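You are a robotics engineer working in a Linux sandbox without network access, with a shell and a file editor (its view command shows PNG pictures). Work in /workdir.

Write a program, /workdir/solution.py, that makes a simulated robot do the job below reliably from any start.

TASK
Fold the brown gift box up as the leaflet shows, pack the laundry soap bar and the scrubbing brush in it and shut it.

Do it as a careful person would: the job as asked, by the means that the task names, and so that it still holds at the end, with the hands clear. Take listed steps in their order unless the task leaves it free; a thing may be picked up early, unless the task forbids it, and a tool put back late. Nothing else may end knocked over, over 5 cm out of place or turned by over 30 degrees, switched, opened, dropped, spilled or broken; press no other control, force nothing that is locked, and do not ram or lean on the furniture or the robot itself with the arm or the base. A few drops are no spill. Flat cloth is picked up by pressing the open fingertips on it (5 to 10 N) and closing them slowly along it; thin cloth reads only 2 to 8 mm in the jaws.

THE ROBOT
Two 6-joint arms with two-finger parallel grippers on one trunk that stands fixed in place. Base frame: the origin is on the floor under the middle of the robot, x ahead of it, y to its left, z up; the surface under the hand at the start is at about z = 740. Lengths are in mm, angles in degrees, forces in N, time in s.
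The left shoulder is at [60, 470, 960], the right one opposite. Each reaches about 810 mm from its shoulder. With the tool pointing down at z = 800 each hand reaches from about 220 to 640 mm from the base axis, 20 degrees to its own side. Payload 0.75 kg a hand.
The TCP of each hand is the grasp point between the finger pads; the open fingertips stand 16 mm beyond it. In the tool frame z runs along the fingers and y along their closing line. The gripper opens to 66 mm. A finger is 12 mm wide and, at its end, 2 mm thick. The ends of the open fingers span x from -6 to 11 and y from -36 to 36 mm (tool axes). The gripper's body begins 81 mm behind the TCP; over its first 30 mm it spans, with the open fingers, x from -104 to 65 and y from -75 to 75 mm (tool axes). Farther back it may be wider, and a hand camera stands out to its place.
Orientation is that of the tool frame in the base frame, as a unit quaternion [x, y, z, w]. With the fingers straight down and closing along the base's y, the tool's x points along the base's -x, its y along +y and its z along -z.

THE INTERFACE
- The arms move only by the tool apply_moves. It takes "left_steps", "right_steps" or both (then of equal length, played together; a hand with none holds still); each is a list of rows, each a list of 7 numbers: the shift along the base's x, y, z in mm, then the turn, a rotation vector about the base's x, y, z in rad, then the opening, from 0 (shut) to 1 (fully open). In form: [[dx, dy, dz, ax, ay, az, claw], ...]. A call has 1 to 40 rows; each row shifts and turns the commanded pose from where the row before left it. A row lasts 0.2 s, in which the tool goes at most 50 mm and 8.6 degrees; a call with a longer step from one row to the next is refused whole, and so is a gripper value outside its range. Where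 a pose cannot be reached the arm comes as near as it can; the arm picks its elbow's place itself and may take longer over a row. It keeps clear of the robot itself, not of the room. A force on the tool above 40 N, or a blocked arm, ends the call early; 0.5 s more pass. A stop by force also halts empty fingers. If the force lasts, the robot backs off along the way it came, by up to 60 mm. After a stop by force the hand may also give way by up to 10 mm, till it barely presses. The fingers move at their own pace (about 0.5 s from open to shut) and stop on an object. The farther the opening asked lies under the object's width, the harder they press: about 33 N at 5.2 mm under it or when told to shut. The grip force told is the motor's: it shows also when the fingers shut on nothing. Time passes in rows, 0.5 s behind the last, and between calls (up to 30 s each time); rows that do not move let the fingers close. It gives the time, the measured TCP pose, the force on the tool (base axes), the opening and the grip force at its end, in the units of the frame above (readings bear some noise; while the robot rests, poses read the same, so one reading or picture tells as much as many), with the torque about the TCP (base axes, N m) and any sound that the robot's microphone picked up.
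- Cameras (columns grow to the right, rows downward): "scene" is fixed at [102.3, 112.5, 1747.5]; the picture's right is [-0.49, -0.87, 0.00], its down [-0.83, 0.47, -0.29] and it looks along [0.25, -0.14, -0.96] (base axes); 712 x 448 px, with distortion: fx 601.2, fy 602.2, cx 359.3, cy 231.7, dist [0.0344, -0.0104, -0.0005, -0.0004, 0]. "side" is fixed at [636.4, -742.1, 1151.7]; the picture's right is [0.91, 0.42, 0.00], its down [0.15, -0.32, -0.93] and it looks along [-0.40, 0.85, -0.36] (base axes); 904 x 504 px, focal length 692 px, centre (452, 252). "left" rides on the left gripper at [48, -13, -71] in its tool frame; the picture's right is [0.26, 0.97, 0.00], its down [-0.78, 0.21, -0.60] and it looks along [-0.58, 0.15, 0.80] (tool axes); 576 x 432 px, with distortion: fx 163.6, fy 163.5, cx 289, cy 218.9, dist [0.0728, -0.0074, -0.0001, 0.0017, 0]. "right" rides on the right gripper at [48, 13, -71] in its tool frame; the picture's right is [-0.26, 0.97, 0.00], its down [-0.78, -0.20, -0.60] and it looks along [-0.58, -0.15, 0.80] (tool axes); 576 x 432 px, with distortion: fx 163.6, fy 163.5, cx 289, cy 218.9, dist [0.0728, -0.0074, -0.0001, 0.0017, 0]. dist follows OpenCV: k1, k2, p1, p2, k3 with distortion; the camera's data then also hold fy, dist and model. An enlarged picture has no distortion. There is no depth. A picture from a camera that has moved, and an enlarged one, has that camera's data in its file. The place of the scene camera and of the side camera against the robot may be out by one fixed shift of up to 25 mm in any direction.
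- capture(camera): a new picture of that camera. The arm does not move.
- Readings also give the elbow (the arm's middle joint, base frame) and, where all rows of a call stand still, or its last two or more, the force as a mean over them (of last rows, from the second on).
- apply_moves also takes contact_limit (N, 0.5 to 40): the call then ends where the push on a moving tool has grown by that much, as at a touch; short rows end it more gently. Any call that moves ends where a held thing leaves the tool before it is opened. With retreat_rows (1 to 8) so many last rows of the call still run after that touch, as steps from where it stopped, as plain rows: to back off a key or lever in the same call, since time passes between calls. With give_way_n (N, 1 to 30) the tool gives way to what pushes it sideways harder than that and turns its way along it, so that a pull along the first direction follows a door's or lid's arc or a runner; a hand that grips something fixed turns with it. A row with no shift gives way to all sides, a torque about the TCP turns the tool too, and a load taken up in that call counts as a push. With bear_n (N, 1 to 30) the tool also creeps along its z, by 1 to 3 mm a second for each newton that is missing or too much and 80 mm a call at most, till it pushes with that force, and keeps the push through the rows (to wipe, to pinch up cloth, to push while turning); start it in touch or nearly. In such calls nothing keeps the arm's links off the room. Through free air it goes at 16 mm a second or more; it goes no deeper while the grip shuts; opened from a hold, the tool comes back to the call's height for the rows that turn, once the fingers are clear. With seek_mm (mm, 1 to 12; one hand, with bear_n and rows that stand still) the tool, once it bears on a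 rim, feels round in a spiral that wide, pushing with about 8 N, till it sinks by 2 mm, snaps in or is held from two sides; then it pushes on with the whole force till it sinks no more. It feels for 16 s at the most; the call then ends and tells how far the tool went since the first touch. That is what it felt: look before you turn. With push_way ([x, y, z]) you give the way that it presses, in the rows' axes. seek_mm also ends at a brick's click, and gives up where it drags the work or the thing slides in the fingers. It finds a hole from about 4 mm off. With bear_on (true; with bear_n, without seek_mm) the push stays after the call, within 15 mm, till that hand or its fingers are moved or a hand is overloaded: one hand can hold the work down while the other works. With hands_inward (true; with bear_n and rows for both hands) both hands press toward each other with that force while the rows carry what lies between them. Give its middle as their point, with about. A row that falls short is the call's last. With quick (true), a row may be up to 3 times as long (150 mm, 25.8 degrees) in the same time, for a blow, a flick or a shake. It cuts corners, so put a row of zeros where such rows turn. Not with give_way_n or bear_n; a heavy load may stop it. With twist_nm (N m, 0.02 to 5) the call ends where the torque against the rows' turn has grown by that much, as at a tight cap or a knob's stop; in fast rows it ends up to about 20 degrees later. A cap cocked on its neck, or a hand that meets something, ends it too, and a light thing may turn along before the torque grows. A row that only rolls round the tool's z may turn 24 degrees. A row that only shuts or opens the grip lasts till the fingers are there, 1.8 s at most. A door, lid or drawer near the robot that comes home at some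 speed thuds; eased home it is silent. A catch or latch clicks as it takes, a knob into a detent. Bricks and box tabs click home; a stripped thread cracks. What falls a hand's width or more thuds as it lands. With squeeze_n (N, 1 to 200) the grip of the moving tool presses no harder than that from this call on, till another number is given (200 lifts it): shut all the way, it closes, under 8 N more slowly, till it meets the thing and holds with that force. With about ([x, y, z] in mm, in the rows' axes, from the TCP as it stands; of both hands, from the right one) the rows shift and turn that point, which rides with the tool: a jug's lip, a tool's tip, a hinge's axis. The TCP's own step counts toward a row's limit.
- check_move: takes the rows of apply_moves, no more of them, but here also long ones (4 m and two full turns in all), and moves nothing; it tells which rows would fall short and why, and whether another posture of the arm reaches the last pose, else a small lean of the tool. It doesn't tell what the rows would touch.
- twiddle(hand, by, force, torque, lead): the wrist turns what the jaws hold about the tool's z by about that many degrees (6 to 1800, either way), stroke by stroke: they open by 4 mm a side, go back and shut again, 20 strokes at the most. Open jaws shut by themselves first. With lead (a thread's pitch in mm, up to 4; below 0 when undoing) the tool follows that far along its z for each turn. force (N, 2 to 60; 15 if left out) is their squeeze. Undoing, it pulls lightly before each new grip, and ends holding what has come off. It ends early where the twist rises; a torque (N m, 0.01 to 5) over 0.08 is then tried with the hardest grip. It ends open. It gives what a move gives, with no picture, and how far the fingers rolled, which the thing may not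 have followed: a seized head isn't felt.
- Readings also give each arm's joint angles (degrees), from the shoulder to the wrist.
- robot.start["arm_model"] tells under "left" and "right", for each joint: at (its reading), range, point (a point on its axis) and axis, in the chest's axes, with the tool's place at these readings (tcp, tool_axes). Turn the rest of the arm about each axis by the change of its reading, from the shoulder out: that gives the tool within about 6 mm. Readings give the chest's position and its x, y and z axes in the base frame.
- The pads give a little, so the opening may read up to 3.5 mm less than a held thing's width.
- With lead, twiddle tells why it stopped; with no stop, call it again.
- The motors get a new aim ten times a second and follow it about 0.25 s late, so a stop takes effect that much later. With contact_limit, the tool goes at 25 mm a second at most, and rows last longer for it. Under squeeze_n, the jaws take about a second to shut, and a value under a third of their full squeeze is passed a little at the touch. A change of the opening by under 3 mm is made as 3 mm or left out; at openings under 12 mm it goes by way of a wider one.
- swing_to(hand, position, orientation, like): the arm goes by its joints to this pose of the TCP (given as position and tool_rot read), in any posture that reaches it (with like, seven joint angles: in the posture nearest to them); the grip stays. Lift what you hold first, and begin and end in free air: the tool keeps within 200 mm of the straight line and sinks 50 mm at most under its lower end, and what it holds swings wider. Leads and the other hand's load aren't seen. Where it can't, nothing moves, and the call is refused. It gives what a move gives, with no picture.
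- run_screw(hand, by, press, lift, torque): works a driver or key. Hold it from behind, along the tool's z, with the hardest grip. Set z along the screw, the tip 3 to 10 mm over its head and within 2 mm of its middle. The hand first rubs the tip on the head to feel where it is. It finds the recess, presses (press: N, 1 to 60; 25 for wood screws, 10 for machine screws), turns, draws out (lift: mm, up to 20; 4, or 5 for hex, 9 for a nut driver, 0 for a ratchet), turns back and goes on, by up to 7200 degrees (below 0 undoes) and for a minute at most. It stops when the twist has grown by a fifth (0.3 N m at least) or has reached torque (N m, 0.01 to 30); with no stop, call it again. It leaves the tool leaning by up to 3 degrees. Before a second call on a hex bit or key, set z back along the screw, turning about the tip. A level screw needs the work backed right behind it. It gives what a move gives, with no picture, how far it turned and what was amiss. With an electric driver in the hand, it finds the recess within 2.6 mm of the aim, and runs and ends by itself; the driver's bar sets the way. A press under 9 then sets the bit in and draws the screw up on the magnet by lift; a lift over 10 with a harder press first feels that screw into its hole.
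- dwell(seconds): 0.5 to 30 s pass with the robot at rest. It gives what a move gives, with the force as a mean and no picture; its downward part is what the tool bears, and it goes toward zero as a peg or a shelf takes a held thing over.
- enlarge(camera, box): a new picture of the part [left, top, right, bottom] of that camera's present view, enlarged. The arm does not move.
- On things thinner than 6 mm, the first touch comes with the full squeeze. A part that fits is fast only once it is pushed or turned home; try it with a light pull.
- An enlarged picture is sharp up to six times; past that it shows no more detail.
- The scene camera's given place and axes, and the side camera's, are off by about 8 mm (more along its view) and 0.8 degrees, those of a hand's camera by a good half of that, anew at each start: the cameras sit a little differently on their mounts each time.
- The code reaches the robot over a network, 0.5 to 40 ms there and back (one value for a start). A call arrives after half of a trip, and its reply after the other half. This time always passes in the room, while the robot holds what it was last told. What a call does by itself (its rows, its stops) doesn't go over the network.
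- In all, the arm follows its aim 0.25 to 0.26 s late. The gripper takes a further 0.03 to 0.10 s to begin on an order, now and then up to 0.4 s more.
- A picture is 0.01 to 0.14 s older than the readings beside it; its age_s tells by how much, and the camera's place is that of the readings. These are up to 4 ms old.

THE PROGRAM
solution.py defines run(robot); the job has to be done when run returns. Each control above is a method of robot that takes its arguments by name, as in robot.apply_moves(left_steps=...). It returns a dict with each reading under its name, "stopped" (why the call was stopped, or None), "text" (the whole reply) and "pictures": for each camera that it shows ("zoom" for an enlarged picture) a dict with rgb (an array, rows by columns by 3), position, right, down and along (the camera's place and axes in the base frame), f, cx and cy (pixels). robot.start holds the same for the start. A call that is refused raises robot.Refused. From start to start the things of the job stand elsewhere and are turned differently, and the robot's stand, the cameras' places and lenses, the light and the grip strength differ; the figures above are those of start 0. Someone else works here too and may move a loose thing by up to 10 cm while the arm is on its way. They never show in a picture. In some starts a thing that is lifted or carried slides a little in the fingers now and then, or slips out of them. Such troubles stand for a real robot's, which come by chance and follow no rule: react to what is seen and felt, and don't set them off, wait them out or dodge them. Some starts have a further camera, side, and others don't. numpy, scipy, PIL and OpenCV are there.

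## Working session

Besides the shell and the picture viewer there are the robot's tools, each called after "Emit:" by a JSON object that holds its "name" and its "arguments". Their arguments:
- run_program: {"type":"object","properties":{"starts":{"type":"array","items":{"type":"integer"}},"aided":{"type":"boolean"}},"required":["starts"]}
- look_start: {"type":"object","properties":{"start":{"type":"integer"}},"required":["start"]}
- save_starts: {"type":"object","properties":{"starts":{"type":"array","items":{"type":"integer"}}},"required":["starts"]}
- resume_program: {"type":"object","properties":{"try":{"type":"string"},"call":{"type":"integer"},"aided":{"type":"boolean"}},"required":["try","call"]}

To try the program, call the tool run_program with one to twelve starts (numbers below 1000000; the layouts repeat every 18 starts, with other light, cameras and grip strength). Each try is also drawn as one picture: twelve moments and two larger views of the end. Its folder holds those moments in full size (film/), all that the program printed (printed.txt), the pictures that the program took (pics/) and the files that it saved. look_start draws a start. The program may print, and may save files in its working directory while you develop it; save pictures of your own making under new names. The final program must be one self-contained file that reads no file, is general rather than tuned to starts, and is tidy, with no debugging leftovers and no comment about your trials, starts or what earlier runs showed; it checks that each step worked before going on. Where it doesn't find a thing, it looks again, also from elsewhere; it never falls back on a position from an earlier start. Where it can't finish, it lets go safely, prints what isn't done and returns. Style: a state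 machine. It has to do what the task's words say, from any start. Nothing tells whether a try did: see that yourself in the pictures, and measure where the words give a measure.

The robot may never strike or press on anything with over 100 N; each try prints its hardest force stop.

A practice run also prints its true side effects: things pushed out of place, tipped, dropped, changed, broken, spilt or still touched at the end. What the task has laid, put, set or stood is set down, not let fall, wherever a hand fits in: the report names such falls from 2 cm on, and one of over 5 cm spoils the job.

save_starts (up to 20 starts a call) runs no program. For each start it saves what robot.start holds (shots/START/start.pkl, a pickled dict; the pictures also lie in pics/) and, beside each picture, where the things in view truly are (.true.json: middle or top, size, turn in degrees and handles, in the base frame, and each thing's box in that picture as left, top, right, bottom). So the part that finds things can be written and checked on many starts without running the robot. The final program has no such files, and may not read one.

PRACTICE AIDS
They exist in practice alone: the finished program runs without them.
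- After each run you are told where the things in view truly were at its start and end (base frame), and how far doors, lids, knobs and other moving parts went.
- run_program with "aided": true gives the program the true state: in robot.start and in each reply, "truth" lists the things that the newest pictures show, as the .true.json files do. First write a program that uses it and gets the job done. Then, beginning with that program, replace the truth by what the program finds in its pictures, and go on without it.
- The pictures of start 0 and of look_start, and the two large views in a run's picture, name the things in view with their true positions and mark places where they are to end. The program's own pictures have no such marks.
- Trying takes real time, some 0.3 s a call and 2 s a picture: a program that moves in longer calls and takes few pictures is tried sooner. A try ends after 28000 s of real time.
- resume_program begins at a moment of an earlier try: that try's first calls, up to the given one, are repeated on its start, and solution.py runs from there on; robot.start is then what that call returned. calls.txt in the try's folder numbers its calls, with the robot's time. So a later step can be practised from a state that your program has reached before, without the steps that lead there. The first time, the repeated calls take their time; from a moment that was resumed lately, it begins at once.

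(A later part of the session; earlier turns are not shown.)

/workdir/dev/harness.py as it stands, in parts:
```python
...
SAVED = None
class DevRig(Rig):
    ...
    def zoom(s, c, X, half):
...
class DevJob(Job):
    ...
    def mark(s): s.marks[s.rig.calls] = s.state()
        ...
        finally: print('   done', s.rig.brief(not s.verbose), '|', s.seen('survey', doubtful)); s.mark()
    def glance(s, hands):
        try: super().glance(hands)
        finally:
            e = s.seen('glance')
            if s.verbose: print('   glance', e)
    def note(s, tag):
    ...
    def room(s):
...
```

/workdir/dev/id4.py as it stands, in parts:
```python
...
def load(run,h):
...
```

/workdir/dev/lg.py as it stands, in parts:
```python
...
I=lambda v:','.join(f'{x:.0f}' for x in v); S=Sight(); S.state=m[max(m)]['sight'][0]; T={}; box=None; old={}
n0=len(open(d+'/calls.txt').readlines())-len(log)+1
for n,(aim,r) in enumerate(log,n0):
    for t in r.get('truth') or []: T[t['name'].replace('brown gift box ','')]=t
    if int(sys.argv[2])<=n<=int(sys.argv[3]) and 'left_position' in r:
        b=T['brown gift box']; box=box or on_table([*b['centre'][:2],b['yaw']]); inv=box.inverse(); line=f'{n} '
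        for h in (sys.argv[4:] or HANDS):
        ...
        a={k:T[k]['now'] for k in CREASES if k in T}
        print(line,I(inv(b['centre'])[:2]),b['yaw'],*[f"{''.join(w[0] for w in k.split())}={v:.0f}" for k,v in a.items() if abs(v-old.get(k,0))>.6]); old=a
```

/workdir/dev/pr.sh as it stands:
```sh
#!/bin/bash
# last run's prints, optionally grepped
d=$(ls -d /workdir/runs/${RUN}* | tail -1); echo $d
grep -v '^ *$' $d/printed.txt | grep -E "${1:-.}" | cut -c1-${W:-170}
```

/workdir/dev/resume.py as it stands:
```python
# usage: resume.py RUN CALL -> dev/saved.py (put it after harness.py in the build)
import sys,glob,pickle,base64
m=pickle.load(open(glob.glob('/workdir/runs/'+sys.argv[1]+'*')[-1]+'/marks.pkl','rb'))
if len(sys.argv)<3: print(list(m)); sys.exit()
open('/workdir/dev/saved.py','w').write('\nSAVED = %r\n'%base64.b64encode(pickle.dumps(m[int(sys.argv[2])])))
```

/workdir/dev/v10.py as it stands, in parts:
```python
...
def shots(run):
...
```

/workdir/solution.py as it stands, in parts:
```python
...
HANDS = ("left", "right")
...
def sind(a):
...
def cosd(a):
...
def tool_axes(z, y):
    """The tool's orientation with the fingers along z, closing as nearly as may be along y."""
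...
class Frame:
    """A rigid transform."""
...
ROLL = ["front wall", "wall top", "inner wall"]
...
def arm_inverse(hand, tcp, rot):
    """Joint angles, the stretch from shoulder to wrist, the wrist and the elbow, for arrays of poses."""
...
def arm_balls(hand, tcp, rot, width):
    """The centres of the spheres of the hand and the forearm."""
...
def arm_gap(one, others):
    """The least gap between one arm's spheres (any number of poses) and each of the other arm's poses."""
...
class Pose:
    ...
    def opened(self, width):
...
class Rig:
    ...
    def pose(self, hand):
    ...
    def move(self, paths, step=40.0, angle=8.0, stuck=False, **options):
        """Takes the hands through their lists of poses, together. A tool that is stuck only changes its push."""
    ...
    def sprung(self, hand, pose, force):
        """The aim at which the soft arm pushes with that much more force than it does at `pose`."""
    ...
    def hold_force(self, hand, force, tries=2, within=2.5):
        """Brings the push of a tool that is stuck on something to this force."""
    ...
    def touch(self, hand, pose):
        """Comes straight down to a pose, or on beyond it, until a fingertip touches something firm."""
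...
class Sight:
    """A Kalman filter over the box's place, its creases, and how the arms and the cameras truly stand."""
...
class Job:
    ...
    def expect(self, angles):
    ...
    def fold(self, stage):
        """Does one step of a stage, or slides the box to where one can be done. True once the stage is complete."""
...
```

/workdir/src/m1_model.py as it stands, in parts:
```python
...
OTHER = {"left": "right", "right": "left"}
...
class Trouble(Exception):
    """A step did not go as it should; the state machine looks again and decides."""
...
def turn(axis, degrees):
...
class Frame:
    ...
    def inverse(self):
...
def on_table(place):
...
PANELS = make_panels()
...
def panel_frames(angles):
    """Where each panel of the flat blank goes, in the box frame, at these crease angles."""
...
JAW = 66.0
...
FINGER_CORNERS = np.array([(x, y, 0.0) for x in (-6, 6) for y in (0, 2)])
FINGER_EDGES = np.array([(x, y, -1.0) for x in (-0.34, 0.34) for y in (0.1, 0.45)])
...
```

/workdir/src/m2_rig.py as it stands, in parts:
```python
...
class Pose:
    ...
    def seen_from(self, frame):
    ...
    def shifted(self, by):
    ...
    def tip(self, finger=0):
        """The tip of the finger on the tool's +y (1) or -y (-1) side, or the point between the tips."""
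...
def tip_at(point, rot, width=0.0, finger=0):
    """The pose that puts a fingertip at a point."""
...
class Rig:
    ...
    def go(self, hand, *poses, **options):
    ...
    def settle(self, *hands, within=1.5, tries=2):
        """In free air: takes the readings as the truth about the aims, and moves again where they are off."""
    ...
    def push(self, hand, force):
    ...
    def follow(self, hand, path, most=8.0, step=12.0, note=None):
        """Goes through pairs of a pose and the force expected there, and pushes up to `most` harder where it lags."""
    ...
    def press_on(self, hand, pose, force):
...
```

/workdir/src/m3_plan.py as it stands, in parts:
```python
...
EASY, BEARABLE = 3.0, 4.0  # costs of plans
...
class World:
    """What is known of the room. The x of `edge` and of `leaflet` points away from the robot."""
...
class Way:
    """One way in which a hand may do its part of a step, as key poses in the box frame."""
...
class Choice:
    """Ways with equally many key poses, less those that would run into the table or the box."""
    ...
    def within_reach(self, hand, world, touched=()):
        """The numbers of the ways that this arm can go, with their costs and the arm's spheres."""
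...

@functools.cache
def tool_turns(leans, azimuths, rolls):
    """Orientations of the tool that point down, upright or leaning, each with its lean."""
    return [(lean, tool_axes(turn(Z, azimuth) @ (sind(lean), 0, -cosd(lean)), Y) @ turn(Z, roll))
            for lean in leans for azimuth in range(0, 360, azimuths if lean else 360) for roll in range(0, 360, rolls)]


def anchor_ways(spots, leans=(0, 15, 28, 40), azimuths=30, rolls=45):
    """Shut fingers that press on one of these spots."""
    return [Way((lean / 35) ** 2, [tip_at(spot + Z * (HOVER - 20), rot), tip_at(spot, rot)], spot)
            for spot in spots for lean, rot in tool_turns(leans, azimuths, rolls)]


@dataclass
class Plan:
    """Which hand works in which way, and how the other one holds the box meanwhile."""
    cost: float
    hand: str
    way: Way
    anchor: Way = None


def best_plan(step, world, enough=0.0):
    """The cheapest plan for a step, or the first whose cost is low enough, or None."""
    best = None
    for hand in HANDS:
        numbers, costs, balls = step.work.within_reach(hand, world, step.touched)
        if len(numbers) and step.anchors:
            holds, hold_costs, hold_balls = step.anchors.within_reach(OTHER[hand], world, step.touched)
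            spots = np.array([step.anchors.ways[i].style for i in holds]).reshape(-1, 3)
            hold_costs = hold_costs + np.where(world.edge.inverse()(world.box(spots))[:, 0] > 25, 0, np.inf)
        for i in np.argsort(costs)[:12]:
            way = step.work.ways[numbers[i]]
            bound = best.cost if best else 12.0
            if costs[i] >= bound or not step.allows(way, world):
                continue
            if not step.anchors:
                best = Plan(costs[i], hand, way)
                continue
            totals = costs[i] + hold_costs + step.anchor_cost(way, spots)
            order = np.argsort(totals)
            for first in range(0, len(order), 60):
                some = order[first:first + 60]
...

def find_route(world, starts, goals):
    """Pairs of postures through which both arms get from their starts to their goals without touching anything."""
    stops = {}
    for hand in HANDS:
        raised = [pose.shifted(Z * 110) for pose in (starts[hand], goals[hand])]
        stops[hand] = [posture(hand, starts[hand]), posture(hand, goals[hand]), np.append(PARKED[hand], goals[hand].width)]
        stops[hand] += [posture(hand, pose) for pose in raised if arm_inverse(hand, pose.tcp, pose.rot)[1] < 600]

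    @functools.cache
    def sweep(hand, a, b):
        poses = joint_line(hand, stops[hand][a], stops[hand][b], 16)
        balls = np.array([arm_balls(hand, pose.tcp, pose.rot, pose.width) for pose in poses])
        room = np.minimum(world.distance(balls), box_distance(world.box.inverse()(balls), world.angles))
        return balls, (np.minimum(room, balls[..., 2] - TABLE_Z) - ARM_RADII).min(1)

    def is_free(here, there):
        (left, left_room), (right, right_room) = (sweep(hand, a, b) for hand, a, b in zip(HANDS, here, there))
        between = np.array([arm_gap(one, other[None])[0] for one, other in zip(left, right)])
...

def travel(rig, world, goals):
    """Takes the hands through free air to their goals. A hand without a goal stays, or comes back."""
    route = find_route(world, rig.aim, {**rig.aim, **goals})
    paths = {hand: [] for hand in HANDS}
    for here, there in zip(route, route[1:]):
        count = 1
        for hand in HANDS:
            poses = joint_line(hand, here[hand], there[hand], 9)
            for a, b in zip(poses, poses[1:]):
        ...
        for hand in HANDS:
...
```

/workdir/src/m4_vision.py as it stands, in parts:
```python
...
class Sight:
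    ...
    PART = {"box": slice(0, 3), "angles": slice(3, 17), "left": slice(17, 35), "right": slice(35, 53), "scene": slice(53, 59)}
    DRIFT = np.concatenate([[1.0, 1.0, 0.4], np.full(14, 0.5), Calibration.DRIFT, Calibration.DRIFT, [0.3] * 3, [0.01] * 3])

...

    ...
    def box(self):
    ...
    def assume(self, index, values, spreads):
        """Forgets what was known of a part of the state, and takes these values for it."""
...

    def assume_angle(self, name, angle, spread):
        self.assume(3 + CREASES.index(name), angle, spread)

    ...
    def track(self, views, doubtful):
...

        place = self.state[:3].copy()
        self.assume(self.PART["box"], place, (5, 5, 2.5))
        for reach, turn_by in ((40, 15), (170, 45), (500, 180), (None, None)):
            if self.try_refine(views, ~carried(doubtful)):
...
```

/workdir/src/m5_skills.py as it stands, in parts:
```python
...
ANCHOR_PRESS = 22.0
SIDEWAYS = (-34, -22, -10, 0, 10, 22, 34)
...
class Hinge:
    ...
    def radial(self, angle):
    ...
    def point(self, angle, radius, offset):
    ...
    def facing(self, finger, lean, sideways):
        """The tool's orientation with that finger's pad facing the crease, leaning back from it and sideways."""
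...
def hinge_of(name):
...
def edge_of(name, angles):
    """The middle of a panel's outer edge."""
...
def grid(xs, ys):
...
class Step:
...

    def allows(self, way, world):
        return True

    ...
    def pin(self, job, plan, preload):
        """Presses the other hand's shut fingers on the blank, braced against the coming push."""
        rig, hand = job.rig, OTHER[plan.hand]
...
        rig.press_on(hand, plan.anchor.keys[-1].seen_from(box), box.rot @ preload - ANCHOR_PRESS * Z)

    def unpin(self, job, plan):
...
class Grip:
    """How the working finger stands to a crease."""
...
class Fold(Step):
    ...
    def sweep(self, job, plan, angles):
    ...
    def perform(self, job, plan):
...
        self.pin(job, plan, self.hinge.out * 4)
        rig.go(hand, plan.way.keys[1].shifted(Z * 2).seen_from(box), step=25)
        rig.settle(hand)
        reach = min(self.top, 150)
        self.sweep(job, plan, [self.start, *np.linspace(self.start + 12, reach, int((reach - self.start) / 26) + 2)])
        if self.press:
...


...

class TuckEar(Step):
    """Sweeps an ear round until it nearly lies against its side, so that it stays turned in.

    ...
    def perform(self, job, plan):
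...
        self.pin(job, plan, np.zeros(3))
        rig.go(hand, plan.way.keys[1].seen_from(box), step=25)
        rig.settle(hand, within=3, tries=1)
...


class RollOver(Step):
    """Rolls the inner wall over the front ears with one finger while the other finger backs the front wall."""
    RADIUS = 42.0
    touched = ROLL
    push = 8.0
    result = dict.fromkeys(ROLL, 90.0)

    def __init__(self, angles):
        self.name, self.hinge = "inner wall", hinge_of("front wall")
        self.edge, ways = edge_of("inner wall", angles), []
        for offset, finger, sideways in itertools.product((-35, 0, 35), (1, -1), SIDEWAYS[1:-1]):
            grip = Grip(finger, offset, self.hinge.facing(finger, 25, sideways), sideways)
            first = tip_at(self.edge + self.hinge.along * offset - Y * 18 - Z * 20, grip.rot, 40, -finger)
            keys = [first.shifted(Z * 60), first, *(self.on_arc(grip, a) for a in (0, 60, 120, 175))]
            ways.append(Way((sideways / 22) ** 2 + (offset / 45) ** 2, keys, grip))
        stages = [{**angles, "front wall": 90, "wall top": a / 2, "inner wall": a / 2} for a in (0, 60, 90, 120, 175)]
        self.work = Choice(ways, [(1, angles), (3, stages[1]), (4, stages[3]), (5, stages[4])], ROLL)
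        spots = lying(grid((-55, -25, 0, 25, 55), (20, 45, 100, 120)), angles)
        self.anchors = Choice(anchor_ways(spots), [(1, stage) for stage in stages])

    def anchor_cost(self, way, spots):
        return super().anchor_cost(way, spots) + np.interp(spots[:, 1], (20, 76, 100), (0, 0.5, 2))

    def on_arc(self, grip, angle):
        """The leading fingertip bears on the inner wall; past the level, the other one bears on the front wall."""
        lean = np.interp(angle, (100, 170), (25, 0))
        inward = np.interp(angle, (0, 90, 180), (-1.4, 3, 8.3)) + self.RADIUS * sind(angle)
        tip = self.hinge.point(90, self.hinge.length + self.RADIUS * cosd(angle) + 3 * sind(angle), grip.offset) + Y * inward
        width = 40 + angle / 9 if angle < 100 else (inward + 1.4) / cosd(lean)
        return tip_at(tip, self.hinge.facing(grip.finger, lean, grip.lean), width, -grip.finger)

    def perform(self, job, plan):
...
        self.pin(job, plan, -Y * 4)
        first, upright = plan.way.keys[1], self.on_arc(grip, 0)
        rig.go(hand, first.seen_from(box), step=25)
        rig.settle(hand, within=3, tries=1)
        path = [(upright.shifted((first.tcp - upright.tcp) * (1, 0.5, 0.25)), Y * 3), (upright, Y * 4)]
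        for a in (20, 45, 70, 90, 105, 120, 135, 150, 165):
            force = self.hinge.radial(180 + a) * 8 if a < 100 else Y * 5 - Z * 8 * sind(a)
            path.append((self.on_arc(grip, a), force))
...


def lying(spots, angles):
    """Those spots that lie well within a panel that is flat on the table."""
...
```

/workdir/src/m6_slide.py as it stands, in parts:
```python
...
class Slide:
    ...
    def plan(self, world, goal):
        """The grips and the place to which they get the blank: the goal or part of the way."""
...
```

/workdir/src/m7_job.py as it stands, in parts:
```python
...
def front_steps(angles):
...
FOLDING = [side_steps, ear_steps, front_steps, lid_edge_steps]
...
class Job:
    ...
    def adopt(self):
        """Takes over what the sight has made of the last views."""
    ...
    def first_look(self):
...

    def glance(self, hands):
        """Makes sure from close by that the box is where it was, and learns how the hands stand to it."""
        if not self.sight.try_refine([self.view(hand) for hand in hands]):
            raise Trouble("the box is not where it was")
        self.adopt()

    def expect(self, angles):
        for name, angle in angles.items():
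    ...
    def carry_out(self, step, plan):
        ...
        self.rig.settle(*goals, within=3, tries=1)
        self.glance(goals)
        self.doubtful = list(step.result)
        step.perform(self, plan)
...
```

```bash
cd /workdir/dev; sed -i 's/S.state=m\[max(m)\]\[.sight.\]\[0\]; T={}/T={}/' lg.py; python3 - <<'E'
s=open('lg.py').read()
s=s.replace("for n,(aim,r) in","Ls=pickle.load(open(d+'/shots.pkl','rb'))\nfor n,(aim,r) in")
s=s.replace("b=T['brown gift box']; box=box or on_table([*b['centre'][:2],b['yaw']]); inv=box.inverse()","b=T['brown gift box']; L=[L for L in Ls if L['calls']<n][-1]; S.state=L['after']; tb=L['truth']['brown gift box']; tinv=on_table([*tb['centre'][:2],tb['yaw']]).inverse(); inv=S.box.inverse()")
s=s.replace("I(inv(b['centre'])[:2]),b['yaw']","I(tinv(b['centre'])[:2]),int(b['yaw']-tb['yaw'])")
s=s.replace("""line+=f"{h[0]} tip {I(inv(p.tip()))} w{p.width:.0f} aim {I(inv.rot@(aim[h][0]-p.tcp))} F {I(-inv.rot@r[h+'_force'])} | \"""","""tips=I(inv(p.tip())) if p.width<3 else I(inv(p.tip(1)))+' '+I(inv(p.tip(-1))); line+=f"{h[0]} {tips} aim {I(inv.rot@(aim[h][0]-p.tcp))} F {I(-inv.rot@r[h+'_force'])} | \"""")
open('lg.py','w').write(s)
E
python3 lg.py 045 92 104 right; echo;  python3 lg.py 045 182 193; python3 -c "
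import pickle,numpy as np
np.set_printoptions(precision=1,suppress=True,linewidth=200)
m=pickle.load(open('/workdir/runs/045_start15/marks.pkl','rb'))
for k in (4,86,198,394): print(m[k]['sight'][0][17:35],m[k]['sight'][0][35:53],m[k]['sight'][0][53:],sep='\n');print()"
```

```text
92 r -136,-52,103 -164,-52,91 aim 0,-0,0 F 0,-1,-2 |  0,-1 0 ls=10 rs=87 rfe=-37 rbe=-37
93 r -136,-52,103 -164,-52,91 aim 0,-0,0 F 1,1,-2 |  0,-4 0
94 r -136,-52,103 -164,-52,91 aim 0,-0,0 F 1,1,-1 |  0,-4 0
95 r -136,-52,103 -164,-52,91 aim 0,-0,0 F 1,1,-1 |  0,-4 0
96 r -135,-50,20 -163,-50,8 aim -1,-0,-2 F -2,-1,-1 |  0,-4 0
97 r -136,-50,18 -164,-50,6 aim -0,0,0 F -1,-0,-3 |  0,-4 0
98 r -115,-50,20 -145,-51,7 aim 13,-1,9 F 19,5,-5 |  2,-3 0 ls=6
99 r -113,-51,22 -144,-51,9 aim 15,-1,12 F 15,3,3 |  3,-4 0 ls=9
100 r -89,-51,51 -116,-51,38 aim -0,-1,-1 F -0,0,4 |  5,-4 1
101 r -83,-51,55 -110,-51,43 aim 0,-1,1 F 4,2,-0 |  5,-4 1
102 r -68,-51,59 -95,-51,47 aim 0,-0,0 F 6,1,-2 |  5,-4 1
103 r -53,-51,55 -80,-51,43 aim 0,-0,-1 F 6,2,-2 |  5,-4 1
104 r -39,-49,43 -67,-49,32 aim 0,-1,0 F 5,2,-2 |  5,-4 1

182 l 26,50,5 aim -1,13,-16 F 1,-1,-24 | r -40,-150,33 -96,-118,21 aim 0,-2,1 F 6,-1,-2 |  1,-1 0 ls=86 lfe=2 lbe=-12 rs=86 rfe=-37 rbe=-37
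183 l 26,50,5 aim -1,13,-17 F -1,-1,-20 | r -33,-146,32 -81,-118,22 aim 0,4,-0 F 7,0,-2 |  1,-1 0 ls=88 lfe=21
184 l 26,50,5 aim -1,13,-17 F 1,-1,-21 | r -26,-127,28 -66,-105,20 aim -0,4,-0 F 6,1,-2 |  1,-1 0 ls=89 lfe=49
185 l 26,50,5 aim -1,13,-17 F 1,-2,-20 | r -18,-116,26 -53,-97,19 aim -0,3,-0 F 7,1,-3 |  1,-1 0 lfe=68
186 l 26,50,5 aim -1,13,-17 F -0,-1,-22 | r -1,-118,23 -35,-98,16 aim 0,15,2 F 9,3,-1 |  1,-1 0 ls=92 lfe=73
187 l 26,50,5 aim -1,12,-17 F 0,-2,-20 | r 10,-74,27 -22,-56,21 aim -2,3,-1 F 8,2,-2 |  1,-1 0 lfe=115
188 l 26,50,5 aim -1,12,-17 F 1,-1,-20 | r -22,-50,29 -37,-41,26 aim -4,3,-5 F -9,-0,-0 |  1,-1 0 ls=73 lfe=124
189 l 26,50,5 aim -1,12,-17 F 1,-2,-20 | r -41,-41,21 -53,-34,19 aim -1,1,1 F -9,-1,3 |  1,-1 0 ls=69 lfe=147
190 l 26,50,5 aim -1,12,-17 F -0,-2,-19 | r -38,-40,25 -50,-33,23 aim -2,2,1 F -2,1,4 |  1,-1 0 lfe=143
191 l 26,50,5 aim -1,12,-17 F -1,-2,-20 | r 4,-113,90 -30,-93,83 aim -1,3,2 F -1,-1,4 |  1,-1 0 lfe=71
192 l 26,45,8 aim -0,4,-3 F 0,-0,3 | r 4,-113,90 -31,-93,83 aim -1,3,2 F -1,1,3 |  0,-1 0
193 l 26,46,27 aim -0,4,-2 F -0,3,4 | r 4,-113,90 -31,-93,83 aim -1,3,2 F -2,-1,3 |  0,-1 0
[ 0.4  0.2 -0.1 -1.6  1.  -5.2 -0.2 -0.9  1.4  0.1 -0.  -0.   1.9  0.7 -5.4 -0.5 -0.4  0.2]
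[ 0.3  0.3  0.3 -2.1  2.5 -2.4  2.6 -0.1 -0.8 -0.1  0.   0.   6.  -0.2 -2.9 -0.2  0.   0. ]
[ -0.6  -1.5 -25.4  -0.   -0.8  -0. ]

[ 0.8  0.3 -0.3 -1.8  1.3 -4.8 -0.7 -2.3 -0.4  0.  -0.2 -0.   1.9  0.7 -5.2 -0.5 -0.5  0.2]
[ 0.6  0.3  0.6 -2.5  2.9 -1.8  2.8  0.8  1.1  0.1 -0.2  0.   6.3 -0.3 -2.7 -0.3 -0.3 -0. ]
[  2.    1.5 -26.3  -0.3  -0.6   0. ]

[ 0.8  0.2 -0.1 -1.7  1.1 -5.1 -3.7 -1.6  0.3  0.  -0.2 -0.   1.9  0.6 -5.2 -0.6 -0.5  0.2]
[ 0.6  0.1  0.1 -2.3  3.4 -1.9 -1.3 -1.3 -0.9 -0.  -0.2  0.   6.5 -0.  -2.8 -0.3 -0.4  0.1]
[ -2.6   2.9 -25.3  -0.3  -0.7  -0.1]

[ 0.8  0.1  0.  -1.4  1.  -5.3 -6.3  0.  -0.   0.1 -0.2 -0.   1.9  0.4 -5.3 -0.6 -0.5  0.1]
[ 0.6  0.2 -0.1 -2.5  3.2 -1.9 -5.4 -2.7 -2.3  0.  -0.2  0.   6.5  0.2 -3.3 -0.4 -0.2  0.2]
[ -5.1   3.4 -24.9  -0.3  -0.7   0. ]
```

```bash
cd /workdir/dev; python3 lg.py 045 128 141 right; echo; python3 lg.py 045 157 168 right; echo; python3 lg.py 045 66 80 left
```

```text
128 r -139,-51,18 -167,-51,5 aim 2,1,1 F -5,-2,4 |  0,-4 0 ls=10 rs=87 rfe=-37 rbe=-37
129 r -114,-52,19 -144,-52,5 aim 12,1,10 F 16,4,-4 |  3,-4 0 ls=5
130 r -112,-52,22 -143,-52,9 aim 13,0,12 F 14,4,3 |  4,-5 0 ls=9
131 r -101,-51,42 -132,-51,29 aim 11,1,8 F 15,4,-1 |  7,-4 1 ls=29
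132 r -77,-49,65 -105,-50,52 aim 1,-0,-3 F 11,4,-10 |  10,-4 1 ls=64
133 r -60,-49,70 -87,-49,57 aim -5,-1,-9 F 7,1,-12 |  10,-4 1 ls=82
134 r -43,-48,68 -68,-48,56 aim -13,-3,-20 F 2,1,-15 |  10,-4 1 ls=101
135 r -28,-48,61 -52,-48,49 aim -16,-5,-25 F -1,-1,-15 |  10,-4 1 ls=119
136 r -15,-47,51 -40,-48,40 aim -19,-6,-31 F -2,-1,-18 |  10,-4 1 ls=135
137 r -14,-48,51 -39,-48,39 aim -13,-8,-22 F -2,-1,-15 |  10,-4 1 ls=136 lfe=-2 lbe=-2
138 r -13,-48,49 -38,-48,37 aim -13,-13,-25 F -2,-3,-18 |  10,-4 1 ls=138 lfe=-6 lbe=-6
139 r -11,-48,47 -36,-48,35 aim -14,-11,-27 F -1,-1,-18 |  10,-4 1 ls=141 lfe=-12 lbe=-12
140 r -9,-48,45 -33,-48,32 aim -15,-18,-30 F -1,-3,-18 |  10,-4 1 ls=144 lfe=-20 lbe=-20
141 r -88,-51,102 -116,-51,90 aim 1,1,2 F -6,-1,2 |  10,-4 1 ls=70 lfe=-7 lbe=-7

157 r -73,47,63 -100,47,50 aim 1,-2,0 F 6,2,-1 |  -1,-2 0 ls=83 lfe=-7 lbe=-7 rs=86 rfe=-37 rbe=-37
158 r -67,47,62 -95,47,50 aim 1,-1,-0 F 6,2,-2 |  -1,-2 0 ls=89
159 r -57,48,57 -85,48,45 aim 1,-1,-0 F 7,3,-2 |  -1,-2 0 ls=102
160 r -45,49,51 -73,49,39 aim 0,-1,-1 F 7,4,-3 |  -1,-2 0 ls=119
161 r -34,49,43 -62,49,31 aim -1,0,-2 F 7,3,-4 |  -1,-2 0 ls=137
162 r -28,49,40 -58,49,27 aim -0,2,-10 F 22,9,-18 |  -1,-2 0 ls=144 lfe=-12 lbe=-12
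163 r -29,49,37 -57,49,26 aim -5,-12,-18 F 10,3,-18 |  -1,-2 0 ls=146 lfe=-19 lbe=-19
164 r -30,49,36 -57,49,25 aim -8,-21,-27 F 4,-1,-20 |  -1,-2 0 ls=147 lfe=-23 lbe=-23
165 r -29,49,35 -56,49,24 aim -9,-24,-33 F 9,-2,-22 |  -1,-2 0 ls=148 lfe=-26 lbe=-26
166 r -29,49,34 -55,49,23 aim -13,-21,-38 F 6,-1,-26 |  -1,-2 0 ls=150 lfe=-30 lbe=-30
167 r -87,49,102 -115,49,90 aim 0,1,2 F -6,-3,3 |  -1,-2 0 ls=86 lfe=-12 lbe=-12
168 r -88,49,101 -115,49,89 aim 1,1,3 F -7,-3,3 |  -1,-2 0

66 l 134,53,23 159,50,7 aim 1,0,0 F 0,0,-2 |  4,2 0 ls=10 rs=12
67 l 109,48,24 135,45,8 aim -21,-4,1 F -10,6,3 |  3,1 0 rs=26
68 l 103,52,32 129,49,15 aim -15,-3,1 F -7,7,5 |  4,2 1 rs=35
69 l 96,54,46 122,51,30 aim -10,-2,3 F -7,8,5 |  4,4 1 rs=46
70 l 90,54,58 116,52,42 aim -14,-2,3 F -8,9,6 |  4,4 1 rs=52
71 l 74,54,64 101,52,47 aim -18,-3,1 F -8,7,4 |  4,4 1 rs=78
72 l 50,53,61 76,50,45 aim -14,-1,-1 F -7,7,4 |  4,4 1 rs=116
73 l 37,53,52 63,50,36 aim -12,1,-2 F -4,5,-3 |  4,4 1 rs=135
74 l 35,53,47 59,50,32 aim -15,3,-11 F -5,-3,-16 |  4,3 1 rs=141 rfe=-11 rbe=-11
75 l 32,53,45 57,50,30 aim -15,5,-11 F -5,-1,-14 |  4,3 1 rs=145 rfe=-23 rbe=-23
76 l 30,53,43 55,50,27 aim -23,10,-17 F -7,2,-17 |  4,3 1 rs=149 rfe=-33 rbe=-32
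77 l 26,53,35 51,50,20 aim -27,12,-17 F -6,6,-16 |  4,3 1 rs=160 rfe=-70 rbe=-70
78 l 25,53,34 51,50,18 aim -36,13,-22 F -10,3,-21 |  4,4 1 rs=161 rfe=-78 rbe=-78
79 l 90,51,107 115,49,91 aim -0,1,1 F -0,0,3 |  4,4 1 rs=87 rfe=-37 rbe=-37
80 l 90,51,107 115,49,91 aim -1,1,1 F -0,1,4 |  4,4 1
```

```bash
cd /workdir; python3 - <<'E'
p='src/m5_skills.py'; s=open(p).read()
a=s.index('class TuckEar'); b=s.index('class RollOver')
s=s[:a]+'''@functools.cache
def ear_frame(name, angle, side_angle):
    return panel_frames({PANELS[name].parent: side_angle, name: angle})[name]


class TuckEar(Step):
    """Sweeps an ear round until it nearly lies against its side, so that it stays turned in.

    A push on the ear's top edge tips the side over, so the finger leans such that its tip pushes, low down.
    """
    RADIUS = 45.0
    HEIGHT = 18.0
    TOP = 55.8
    LAST = 172.0

    def __init__(self, name, angles):
        side = PANELS[name].parent
        self.name, self.touched, self.result = name, [name, side], {name: 88.0, side: 72.0}
        self.up, self.away, self.side_angle = PANELS[side].out, PANELS[name].out, angles[side]
        self.start, ways = angles[name] - 17, []
        normals = np.array([ear_frame(name, a, 88.0).rot[:, 2] for a in (5, 55)])
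        inside = ear_frame(name, min(0, angles[name]), self.side_angle).inverse()
        for (lean, rot), finger in itertools.product(tool_turns((10, 19, 28), 30, 20), (1, -1)):
            low = (FINGER_EDGES * (1, finger, 1) @ rot.T @ normals.T).max() < 0.04 or self.start > 30
            for tilt in (0, 20, 36) if low and finger * rot[:, 1] @ normals[0] < -0.6 else ():
                grip = Grip(finger, 0.0, rot, tilt)
                first, *rest = (self.on_arc(grip, a) for a in (self.start, 45, 90, 130, self.LAST))
                if min(inside(first.tip(-finger) - rot[:, 2] * above)[2] for above in (0, 38)) > 12:
                    cost = (lean / 26) ** 2 + tilt / 90 + (70 - self.yielded(grip)) / 20
                    ways.append(Way(cost, [first.shifted(Z * 75), first, *rest], grip))
        self.work = Choice(ways, [(key, {**angles, side: 80}) for key in range(1, 6)], self.touched)
        spots = lying(grid(-self.up[0] * np.array([0, 25, 50]), (-105, -50, -25, 0, 25, 50, 105)), angles)
        self.anchors = Choice(anchor_ways(spots), [(1, angles), (1, {**angles, name: 90})])

    def tool_at(self, grip, angle):
        """The hand leans outward at first, and may tilt inward as the ear comes round."""
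        return turn(np.cross(self.up, Z), np.interp(angle, (60, 150), (0, grip.lean))) @ grip.rot

    def yielded(self, grip):
        """The angle to which the side gives way in the end, until only the fingertip bears on the ear."""
        edges = FINGER_EDGES * (1, grip.finger, 1) @ self.tool_at(grip, self.LAST).T
        return float(np.clip(np.round(np.degrees(np.arctan2(edges[:, 2], edges @ self.up)).min() - 2), 48, 68))

    def frame(self, grip, angle):
        side_angle = np.interp(angle, (0, 70, 110, 150), (self.side_angle, 89, 84, self.yielded(grip)))
        return ear_frame(self.name, angle, side_angle)

    def on_arc(self, grip, angle):
        """The pose in which the finger just touches the ear at this angle."""
        frame, tool, height = self.frame(grip, angle), self.tool_at(grip, angle), self.HEIGHT
        rot = (frame.rot.T @ tool) * (1, grip.finger, 1)
        tips, edges = FINGER_CORNERS @ rot.T, FINGER_EDGES @ rot.T
        tops = tips + edges * ((self.TOP - height - tips @ self.up) / (edges @ self.up))[:, None]
        tip = self.up * (91.5 + height) + self.away * (73.2 + self.RADIUS) - Z * max(tips[:, 2].max(), tops[:, 2].max())
        return tip_at(frame(tip), tool, np.interp(angle, (0, 60, 115, 150), (JAW, 40, 36, 14)), grip.finger)

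    def anchor_cost(self, way, spots):
        return (np.linalg.norm(spots - self.up * 91.5 - self.away * 73.2, axis=1) / 220) ** 2 + (abs(spots[:, 1]) > 76)

    def perform(self, job, plan):
        rig, hand, grip = job.rig, plan.hand, plan.way.style
        box = self.pin(job, plan, np.zeros(3))
        rig.go(hand, plan.way.keys[1].seen_from(box), step=25)
        rig.settle(hand, within=3, tries=1)
        angles = np.linspace(self.start, self.LAST, int((self.LAST - self.start) / 28) + 2)[1:]
        path = [(self.on_arc(grip, a).seen_from(box), box.rot @ self.frame(grip, a).rot[:, 2] * 3) for a in (*angles, self.LAST)]
        rig.follow(hand, path, most=4, note=job.note)
        back = [self.on_arc(grip, a).seen_from(box) for a in (140, 115, 95)]
        rig.go(hand, *back, back[-1].shifted(Z * 65), step=20)
        self.unpin(job, plan)


'''+s[b:]
s=s.replace('''        """Presses the other hand's shut fingers on the blank, braced against the coming push."""
        rig, hand = job.rig, OTHER[plan.hand]
        box = job.world.box
        rig.press_on(hand, plan.anchor.keys[-1].seen_from(box), box.rot @ preload - ANCHOR_PRESS * Z)
''','''        """Presses the other hand's shut fingers on the blank, braced against the coming push. Returns the box's place."""
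        hand, box = OTHER[plan.hand], job.world.box
        job.rig.press_on(hand, plan.anchor.keys[-1].seen_from(box), box.rot @ preload - ANCHOR_PRESS * Z)
        return job.glance([plan.hand], slid=3.0)
''')
s=s.replace('''        rig, hand, box = job.rig, plan.hand, job.world.box
        self.pin(job, plan, self.hinge.out * 4)
        rig.go(hand, plan.way.keys[1].shifted(Z * 2).seen_from(box), step=25)
        rig.settle(hand)
''','''        rig, hand = job.rig, plan.hand
        box = self.pin(job, plan, self.hinge.out * 4)
        rig.go(hand, plan.way.keys[1].seen_from(box), step=25)
        rig.go(hand, self.on_arc(plan.way.style, self.start).shifted(self.hinge.out * 11).seen_from(box))
        rig.settle(hand, within=1.2)
        rig.go(hand, self.on_arc(plan.way.style, self.start).shifted(-self.hinge.out * 2).seen_from(box), step=7)
''')
s=s.replace("self.sweep(job, plan, [self.start, *np.linspace(self.start + 12, reach,","self.sweep(job, plan, [self.start + 4, *np.linspace(self.start + 16, reach,")
s=s.replace('''        rig, hand, grip, box = job.rig, plan.hand, plan.way.style, job.world.box
        self.pin(job, plan, -Y * 4)
''','''        rig, hand, grip = job.rig, plan.hand, plan.way.style
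        box = self.pin(job, plan, -Y * 4)
''')
open(p,'w').write(s)
p='src/m7_job.py'; s=open(p).read()
s=s.replace('''    def glance(self, hands):
        """Makes sure from close by that the box is where it was, and learns how the hands stand to it."""
''','''    def glance(self, hands, slid=1.0):
        """Makes sure from close by that the box is where it was, and learns how the hands stand to it."""
        self.sight.loosen(slid)
''').replace('''            raise Trouble("the box is not where it was")
        self.adopt()
''','''            raise Trouble("the box is not where it was")
        self.adopt()
        return self.world.box
''').replace('''        self.glance(goals)
''','''        self.glance([OTHER[plan.hand] if plan.anchor else plan.hand])
''')
open(p,'w').write(s)
p='src/m4_vision.py'; s=open(p).read()
s=s.replace('''    def assume_angle(''','''    def loosen(self, slid):
        self.cov[:3, :3] += np.diag([slid, slid, slid / 2.5]) ** 2

    def assume_angle(''')
s=s.replace('''        self.assume(self.PART["box"], place, (5, 5, 2.5))
        for reach''','''        self.loosen(5.0)
        for reach''')
s=s.replace("DRIFT = np.concatenate([[1.0, 1.0, 0.4], np.full(14, 0.5)","DRIFT = np.concatenate([[0.3, 0.3, 0.1], np.full(14, 0.5)")
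open(p,'w').write(s)
p='dev/harness.py'; s=open(p).read()
s=s.replace('''    def glance(s, hands):
        try: super().glance(hands)''','''    def glance(s, hands, **k):
        try: return super().glance(hands, **k)''')
open(p,'w').write(s)
E
cat > dev/t1.py <<'E'

def main(job):
    if not SAVED: job.first_look(); job.room()
    for stage in FOLDING[:2]:
        job.stage(stage, 9)
    job.stage(lambda a: front_steps(a) if a['front wall'] < 25 else [], 5)
E
python3 dev/resume.py 045 56; dev/build.sh dev/harness.py dev/saved.py dev/t1.py; cd dev; timeout 200 python3 dry.py
```

```text
Nrs:l0.2 Nls:l0.2 Frs:l0.7 Fls:r2.0 Tlfe:r1.8 Trbe:l2.1 
  [367,60,333 13s] Trfe:r1.7 Srs:r1.2 Tlbe:l3.0 Sls:l2.2 Niw:r1.1 Rfw:r1.2 Riw:r2.9 Nlf:l0.2 Nllw:l1.4 Flf:l2.1 
  [525,-30,63 got 406,38,-4 12s] Nrlw:l2.3 
  [525,-60,36 10s] Frlw:l0.8 Fllw:r2.8
```

Emit:
{"name": "resume_program", "arguments": {"try": "045_start15", "call": 56, "aided": true}}

```text
start 15: the program ran to its end; ended at 451 s after 298 calls; force stops 0; side effects: none; picture: runs/046_start15/film.png
truly, at the start (base frame, mm): brown gift box middle [398.0, 58.0, 741.0], turned 38.0 degrees; laundry soap bar middle [357.0, -330.0, 754.0], turned 12.0 degrees; brown gift box inside top [397.0, 60.0, 743.0], turned 38.0 degrees; scrubbing brush middle [336.0, -225.0, 755.0], turned 8.0 degrees; brown gift box back wall middle [333.0, 141.0, 741.0], turned to -0.0 degrees (shut 90.0, open 0.0); brown gift box left back ear middle [240.0, 65.0, 741.0], turned to 0.0 degrees (shut 90.0, open 0.0); brown gift box left side middle [303.0, -16.0, 741.0], turned to 0.0 degrees (shut 90.0, open 0.0); brown gift box lid middle [271.0, 220.0, 741.0], turned to -0.0 degrees (shut 90.0, open 0.0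); brown gift box right back ear middle [429.0, 213.0, 741.0], turned to 0.0 degrees (shut 90.0, open 0.0); brown gift box right side middle [493.0, 133.0, 741.0], turned to -0.0 degrees (shut 90.0, open 0.0); brown gift box left lid wing middle [184.0, 156.0, 741.0], turned to 0.0 degrees (shut 90.0, open 0.0); brown gift box left front ear middle [367.0, -96.0, 741.0], turned to -0.0 degrees (shut 90.0, open 0.0); brown gift box front wall middle [463.0, -24.0, 741.0], turned to -0.0 degrees (shut 90.0, open 0.0); brown gift box right lid wing middle [355.0, 290.0, 741.0], turned to 0.0 degrees (shut 90.0, open 0.0); brown gift box wall top middle [483.0, -50.0, 741.0], turned to -0.0 degrees (shut 90.0, open 0.0); brown gift box right front ear middle [556.0, 52.0, 741.0], turned to -0.0 degrees (shut 90.0, open 0.0)
truly, at the end (base frame, mm): brown gift box middle [381.0, 38.0, 742.0], turned -20.0 degrees; laundry soap bar middle [357.0, -330.0, 754.0], turned 12.0 degrees; brown gift box inside top [381.0, 40.0, 743.0], turned -20.0 degrees; scrubbing brush middle [336.0, -225.0, 755.0], turned 8.0 degrees; brown gift box left back ear middle [342.0, 129.0, 774.0], turned to 91.5 degrees (shut 90.0, open 0.0); brown gift box left side middle [290.0, 71.0, 770.0], turned to 81.4 degrees (shut 90.0, open 0.0); brown gift box inner wall middle [332.0, -99.0, 801.0], turned to 8.5 degrees (shut 90.0, open 0.0); brown gift box wall top middle [339.0, -79.0, 778.0], turned to 1.3 degrees (shut 90.0, open 0.0); brown gift box left front ear middle [294.0, -6.0, 774.0], turned to 95.2 degrees (shut 90.0, open 0.0); brown gift box left lid wing middle [348.0, 272.0, 742.0], turned to 0.1 degrees (shut 90.0, open 0.0); brown gift box front wall middle [347.0, -55.0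, 759.0], turned to 37.5 degrees (shut 90.0, open 0.0); brown gift box back wall middle [416.0, 138.0, 742.0], turned to -0.0 degrees (shut 90.0, open 0.0); brown gift box right back ear middle [466.0, 82.0, 774.0], turned to 97.5 degrees (shut 90.0, open 0.0); brown gift box right front ear middle [419.0, -51.0, 774.0], turned to 92.7 degrees (shut 90.0, open 0.0); brown gift box lid middle [449.0, 232.0, 742.0], turned to 0.0 degrees (shut 90.0, open 0.0); brown gift box right side middle [470.0, 7.0, 770.0], turned to 82.2 degrees (shut 90.0, open 0.0)
truly, parts that move: brown gift box back wall turns from 90 (shut) to 0 (open) degrees: -0 at the start, -0.4 to 0.4 on the way, -0 at the end; brown gift box left back ear turns from 90 (shut) to 0 (open) degrees: 0 at the start, -70.5 to 172 on the way, 91.5 at the end; brown gift box left side turns from 90 (shut) to 0 (open) degrees: 0 at the start, 0 to 159.1 on the way, 81.4 at the end; brown gift box lid turns from 90 (shut) to 0 (open) degrees: -0 at the start, -0.2 to 0.1 on the way, 0 at the end; brown gift box right back ear turns from 90 (shut) to 0 (open) degrees: 0 at the start, -76 to 172 on the way, 97.5 at the end; brown gift box right side turns from 90 (shut) to 0 (open) degrees: -0 at the start, -0 to 160.8 on the way, 82.2 at the end; brown gift box left lid wing turns from 90 (shut) to 0 (open) degrees: 0 at the start, 0 to 0.1 on the way, 0.1 at the end; brown gift box left front ear turns from 90 (shut) to 0 (open) degrees: -0 at the start, -70.5 to 172 on the way, 95.2 at the end
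```

```bash
cd /workdir; dev/pr.sh
```

```text
/workdir/runs/046_start15
   NOTE taken
== Fold right side left cost 0.6
   done t=104 #90 (400,62,39) ls=10 rs=85? rfe=-36? rbe=-36 | err -5,-2,0 
== Fold left side right cost 2.0
   done t=138 #122 (403,61,40) ls=86 lfe=-33 lbe=-33 | err -4,-3,-1 
== TuckEar left front ear right cost 1.8
   done t=173 #148 (402,53,41) ls=79 lfe=96 lbe=-24 | err -3,-2,-0 lbe-10
== TuckEar right back ear left cost 2.5
   done t=206 #176 (406,60,41) ls=80 lbe=-25 rs=82? rfe=-33? rbe=98 | err -4,-3,0 lbe-5
== Slide 367,30,333 cpu 46
   done t=267 #204 (372,38,-20) rs=82 rfe=-36 | err -3,-2,-0 
== TuckEar right front ear right cost 1.7
   done t=301 #231 (374,36,-20) rs=69 rfe=93 | err -4,-2,0 
== TuckEar left back ear left cost 1.6
   done t=332 #256 (376,40,-20) ls=69 lbe=92 | err -3,-2,0 
== StandSide right side right cost 2.1
   done t=361 #279 (378,37,-20) rs=82 | err -3,-2,0 
== StandSide left side left cost 2.6
   done t=386 #301 (379,38,-20) ls=81 | err -3,-2,0 
== Nick inner wall right cost 0.6
   done t=419 #329 (379,40,-20) iw=5.9 | err -3,-3,0 
== RaiseFront front wall right cost 1.6
   done t=451 #354 (381,38,-20) fw=38 wt=1.3 iw=8.5 | err -4,-2,0 iw-3
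END t=451 #354 (381,38,-20) fw=38 wt=1.3 iw=8.5 ls=81 lfe=95 lbe=92 rs=82 rfe=93 rbe=98
```

```bash
cd /workdir
python3 - <<'E'
p='src/m3_plan.py'; s=open(p).read()
s=s.replace('''def find_route(world, starts, goals):''','''def find_route(world, starts, goals, busy):''')
s=s.replace('''if arm_inverse(hand, pose.tcp, pose.rot)[1] < 600]
''','''if arm_inverse(hand, pose.tcp, pose.rot)[1] < 600]
        if hand == busy:
            del stops[hand][2:]
''')
s=s.replace('''def travel(rig, world, goals):
    """Takes the hands through free air to their goals. A hand without a goal stays, or comes back."""
    route = find_route(world, rig.aim, {**rig.aim, **goals})
    paths = {hand: [] for hand in HANDS}
    for here, there in zip(route, route[1:]):
        count = 1
        for hand in HANDS:''','''def travel(rig, world, goals, busy=None):
    """Takes the hands through free air to their goals. A hand without one comes back if it makes way; a busy one stays."""
    starts = {hand: rig.pose(hand) if hand == busy else rig.aim[hand] for hand in HANDS}
    route = find_route(world, starts, {**starts, **goals}, busy)
    paths = {hand: [] for hand in HANDS if hand != busy}
    for here, there in zip(route, route[1:]):
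        count = 1
        for hand in paths:''')
s=s.replace('''        for hand in HANDS:
            paths[hand] += joint_line''','''        for hand in paths:
            paths[hand] += joint_line''')
open(p,'w').write(s)
p='src/m5_skills.py'; s=open(p).read()
a=s.index('class RollOver'); b=s.index('def lying')
s=s[:a]+'''class RollOver(Step):
    """Rolls the inner wall over the front ears and pinches it to the front wall; the other hand then presses the tabs home."""
    RADIUS = 42.0
    RIDGE = np.array([0.0, -71.5, 62.5])
    touched = ROLL
    push = 8.0
    result = dict.fromkeys(ROLL, 90.0)

    def __init__(self, angles):
        self.name, self.hinge = "inner wall", hinge_of("front wall")
        self.edge, ways = edge_of("inner wall", angles), []
        for offset, finger, sideways in itertools.product((-50, -25, 25, 50), (1, -1), SIDEWAYS[1:-1]):
            grip = Grip(finger, offset, self.hinge.facing(finger, 25, sideways), sideways)
            first = tip_at(self.edge + self.hinge.along * offset - Y * 18 - Z * 20, grip.rot, 40, -finger)
            keys = [first.shifted(Z * 60), first, *(self.on_arc(grip, a) for a in (0, 60, 120, 180))]
            ways.append(Way((sideways / 22) ** 2 + abs(offset) / 100, keys, grip))
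        stages = [{**angles, "front wall": 90, "wall top": a / 2, "inner wall": a / 2} for a in (0, 60, 90, 120, 180)]
        self.work = Choice(ways, [(1, angles), (3, stages[1]), (4, stages[3]), (5, stages[4])], ROLL)
        spots = lying(grid((-55, -25, 0, 25, 55), (20, 45, 100, 120)), angles)
        self.anchors = Choice(anchor_ways(spots), [(1, stage) for stage in stages])
        ways = []
        for x, lean, across, way in itertools.product((-72, -55, 55, 72), (-12, 0, 12, 24, 34), (-12, 0, 12), (1, -1)):
            rot = turn(Y, lean * np.sign(x)) @ turn(X, across) @ tool_axes(-Z, X * way)
            keys = [tip_at(self.RIDGE + (x, 0, z), rot) for z in (60, 0)]
            ways.append(Way((lean / 30) ** 2 + abs(across) / 15, keys))
        self.presses = Choice(ways, [(1, stages[-1])], ROLL)

    def anchor_cost(self, way, spots):
        return super().anchor_cost(way, spots) + np.interp(spots[:, 1], (20, 76, 100), (0, 0.5, 2))

    def press_beside(self, hand, way, world):
        """The best way for the other hand to press on the wall top while this one pinches the wall, or None."""
        numbers, costs, balls = self.presses.within_reach(OTHER[hand], world)
        pinch = way.keys[-1].seen_from(world.box)
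        gaps = arm_gap(arm_balls(hand, pinch.tcp, pinch.rot, pinch.width), balls).min(1, initial=np.inf)
        costs = np.where(gaps > 12, costs + np.maximum(0, 45 - gaps) / 15, np.inf)
        return self.presses.ways[numbers[costs.argmin()]] if costs.min(initial=np.inf) < BEARABLE else None

    def allows(self, hand, way, world):
        return self.press_beside(hand, way, world) is not None

    def on_arc(self, grip, angle):
        """The leading fingertip bears on the inner wall; past the level, the other one bears on the front wall."""
        lean = np.interp(angle, (100, 170), (25, 0))
        inward = np.interp(angle, (0, 90, 180), (-1.4, 3, 7.5)) + self.RADIUS * sind(angle)
        tip = self.hinge.point(90, self.hinge.length + self.RADIUS * cosd(angle) + 3 * sind(angle), grip.offset) + Y * inward
        width = 40 + angle / 9 if angle < 100 else (inward + 1.4) / cosd(lean)
        return tip_at(tip, self.hinge.facing(grip.finger, lean, grip.lean), width, -grip.finger)

    def perform(self, job, plan):
        rig, hand, other, grip = job.rig, plan.hand, OTHER[plan.hand], plan.way.style
        press = self.press_beside(hand, plan.way, job.world)
        box = self.pin(job, plan, -Y * 4)
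        first, upright = plan.way.keys[1], self.on_arc(grip, 0)
        rig.go(hand, first.seen_from(box), step=25)
        rig.settle(hand, within=3, tries=1)
        path = [(upright.shifted((first.tcp - upright.tcp) * (1, 0.5, 0.25)), Y * 3), (upright, Y * 4)]
        for a in (20, 45, 70, 90, 105, 120, 135, 150, 165):
            force = self.hinge.radial(180 + a) * 8 if a < 100 else Y * 5 - Z * 8 * sind(a)
            path.append((self.on_arc(grip, a), force))
        rig.follow(hand, [(pose.seen_from(box), box.rot @ force) for pose, force in path], most=10, note=job.note)
        rig.go(hand, rig.sprung(hand, self.on_arc(grip, 180).seen_from(box), box.rot @ Y * 4).opened(0), step=12)
        job.note("pinched")
        self.unpin(job, plan)
        job.expect({"front wall": 90, "wall top": 60, "inner wall": 120})
        travel(rig, job.world, {other: press.keys[0].seen_from(box)}, busy=hand)
        job.roll_experiment(self, plan, press)


'''+s[b:]
s=s.replace("def allows(self, way, world)","def allows(self, hand, way, world)")
open(p,'w').write(s)
p='src/m3_plan.py'; s=open(p).read()
s=s.replace("step.allows(way, world)","step.allows(hand, way, world)")
open(p,'w').write(s)
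E
cat > dev/t2.py <<'E'

def roll_experiment(job, step, plan, press):
    rig, hand, other = job.rig, plan.hand, OTHER[plan.hand]
    rig.settle(other, within=3, tries=1); job.mark(); job.note('hover')
    box = job.glance([other], slid=3.0)
    rig.zoom('side', box([0, -50, 30]), 150)
    rig.touch(other, press.keys[1].seen_from(box)); job.note('touch')
    for f in (12, 18, 24, 28, 31):
        rig.hold_force(other, -Z * f, tries=1, within=1); job.note(f'press {I(box.inverse()(rig.pose(other).tip()))}')
    rig.zoom('side', box([0, -50, 30]), 150)
    here = rig.pose(hand)
    rig.go(hand, here.opened(14), here.opened(14)); job.note('eased')
    rig.go(hand, here.opened(30), here.opened(30)); job.note('open')
    p = rig.pose(other).opened(0); rig.go(other, p, p.shifted(Z * 20), step=8); job.note('off')
    rig.move({hand: [here.opened(30).shifted(Z * 80)], other: [p.shifted(Z * 60)]}, step=20); job.note('up')
    rig.zoom('side', box([0, -50, 30]), 150)
DevJob.roll_experiment = roll_experiment

def main(job):
    job.verbose = True
    job.fold(front_steps)
E
python3 dev/resume.py 046 354; dev/build.sh dev/harness.py dev/saved.py dev/t2.py; cat > dev/pl.py <<'E'
# offline: world of dev/saved.py
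import sys; sys.path.insert(0,'/workdir')
from solution import *
d=pickle.loads(base64.b64decode(SAVED)); S=Sight(); S.state,S.cov=d['sight']
w=World(S.box,Frame(*d['edge']),Frame(*d['leaflet']),{k:Frame(*v) for k,v in d['things'].items()},S.angles)
E
cd dev; python3 -c "
from pl import *
s=RollOver(w.angles); p=best_plan(s,w); print(p and (p.cost,p.hand,p.way.style.offset,p.way.style.lean,p.anchor.style))
for yaw in range(-60,61,15):
    print(yaw,[ '%.1f'%p.cost if (p:=best_plan(s,replace(w,box=on_table((x,y,yaw))))) else '-' for x in (380,450) for y in (-100,-30,38,110)])
"
```

```text
(np.float64(3.880433058823808), 'right', -25, -22, array([-25. , 120. ,   2.8]))
-60 ['-', '-', '-', '-', '-', '-', '5.8', '-']
-45 ['-', '-', '-', '-', '5.5', '4.9', '5.2', '-']
-30 ['4.0', '3.8', '4.0', '-', '4.5', '4.4', '5.0', '-']
-15 ['-', '4.0', '4.0', '-', '-', '3.4', '-', '-']
0 ['-', '3.2', '3.7', '-', '-', '-', '-', '-']
15 ['-', '-', '-', '-', '-', '-', '-', '-']
30 ['-', '-', '-', '-', '-', '-', '-', '-']
45 ['-', '-', '-', '-', '-', '-', '-', '-']
60 ['-', '-', '-', '-', '-', '-', '-', '-']
```

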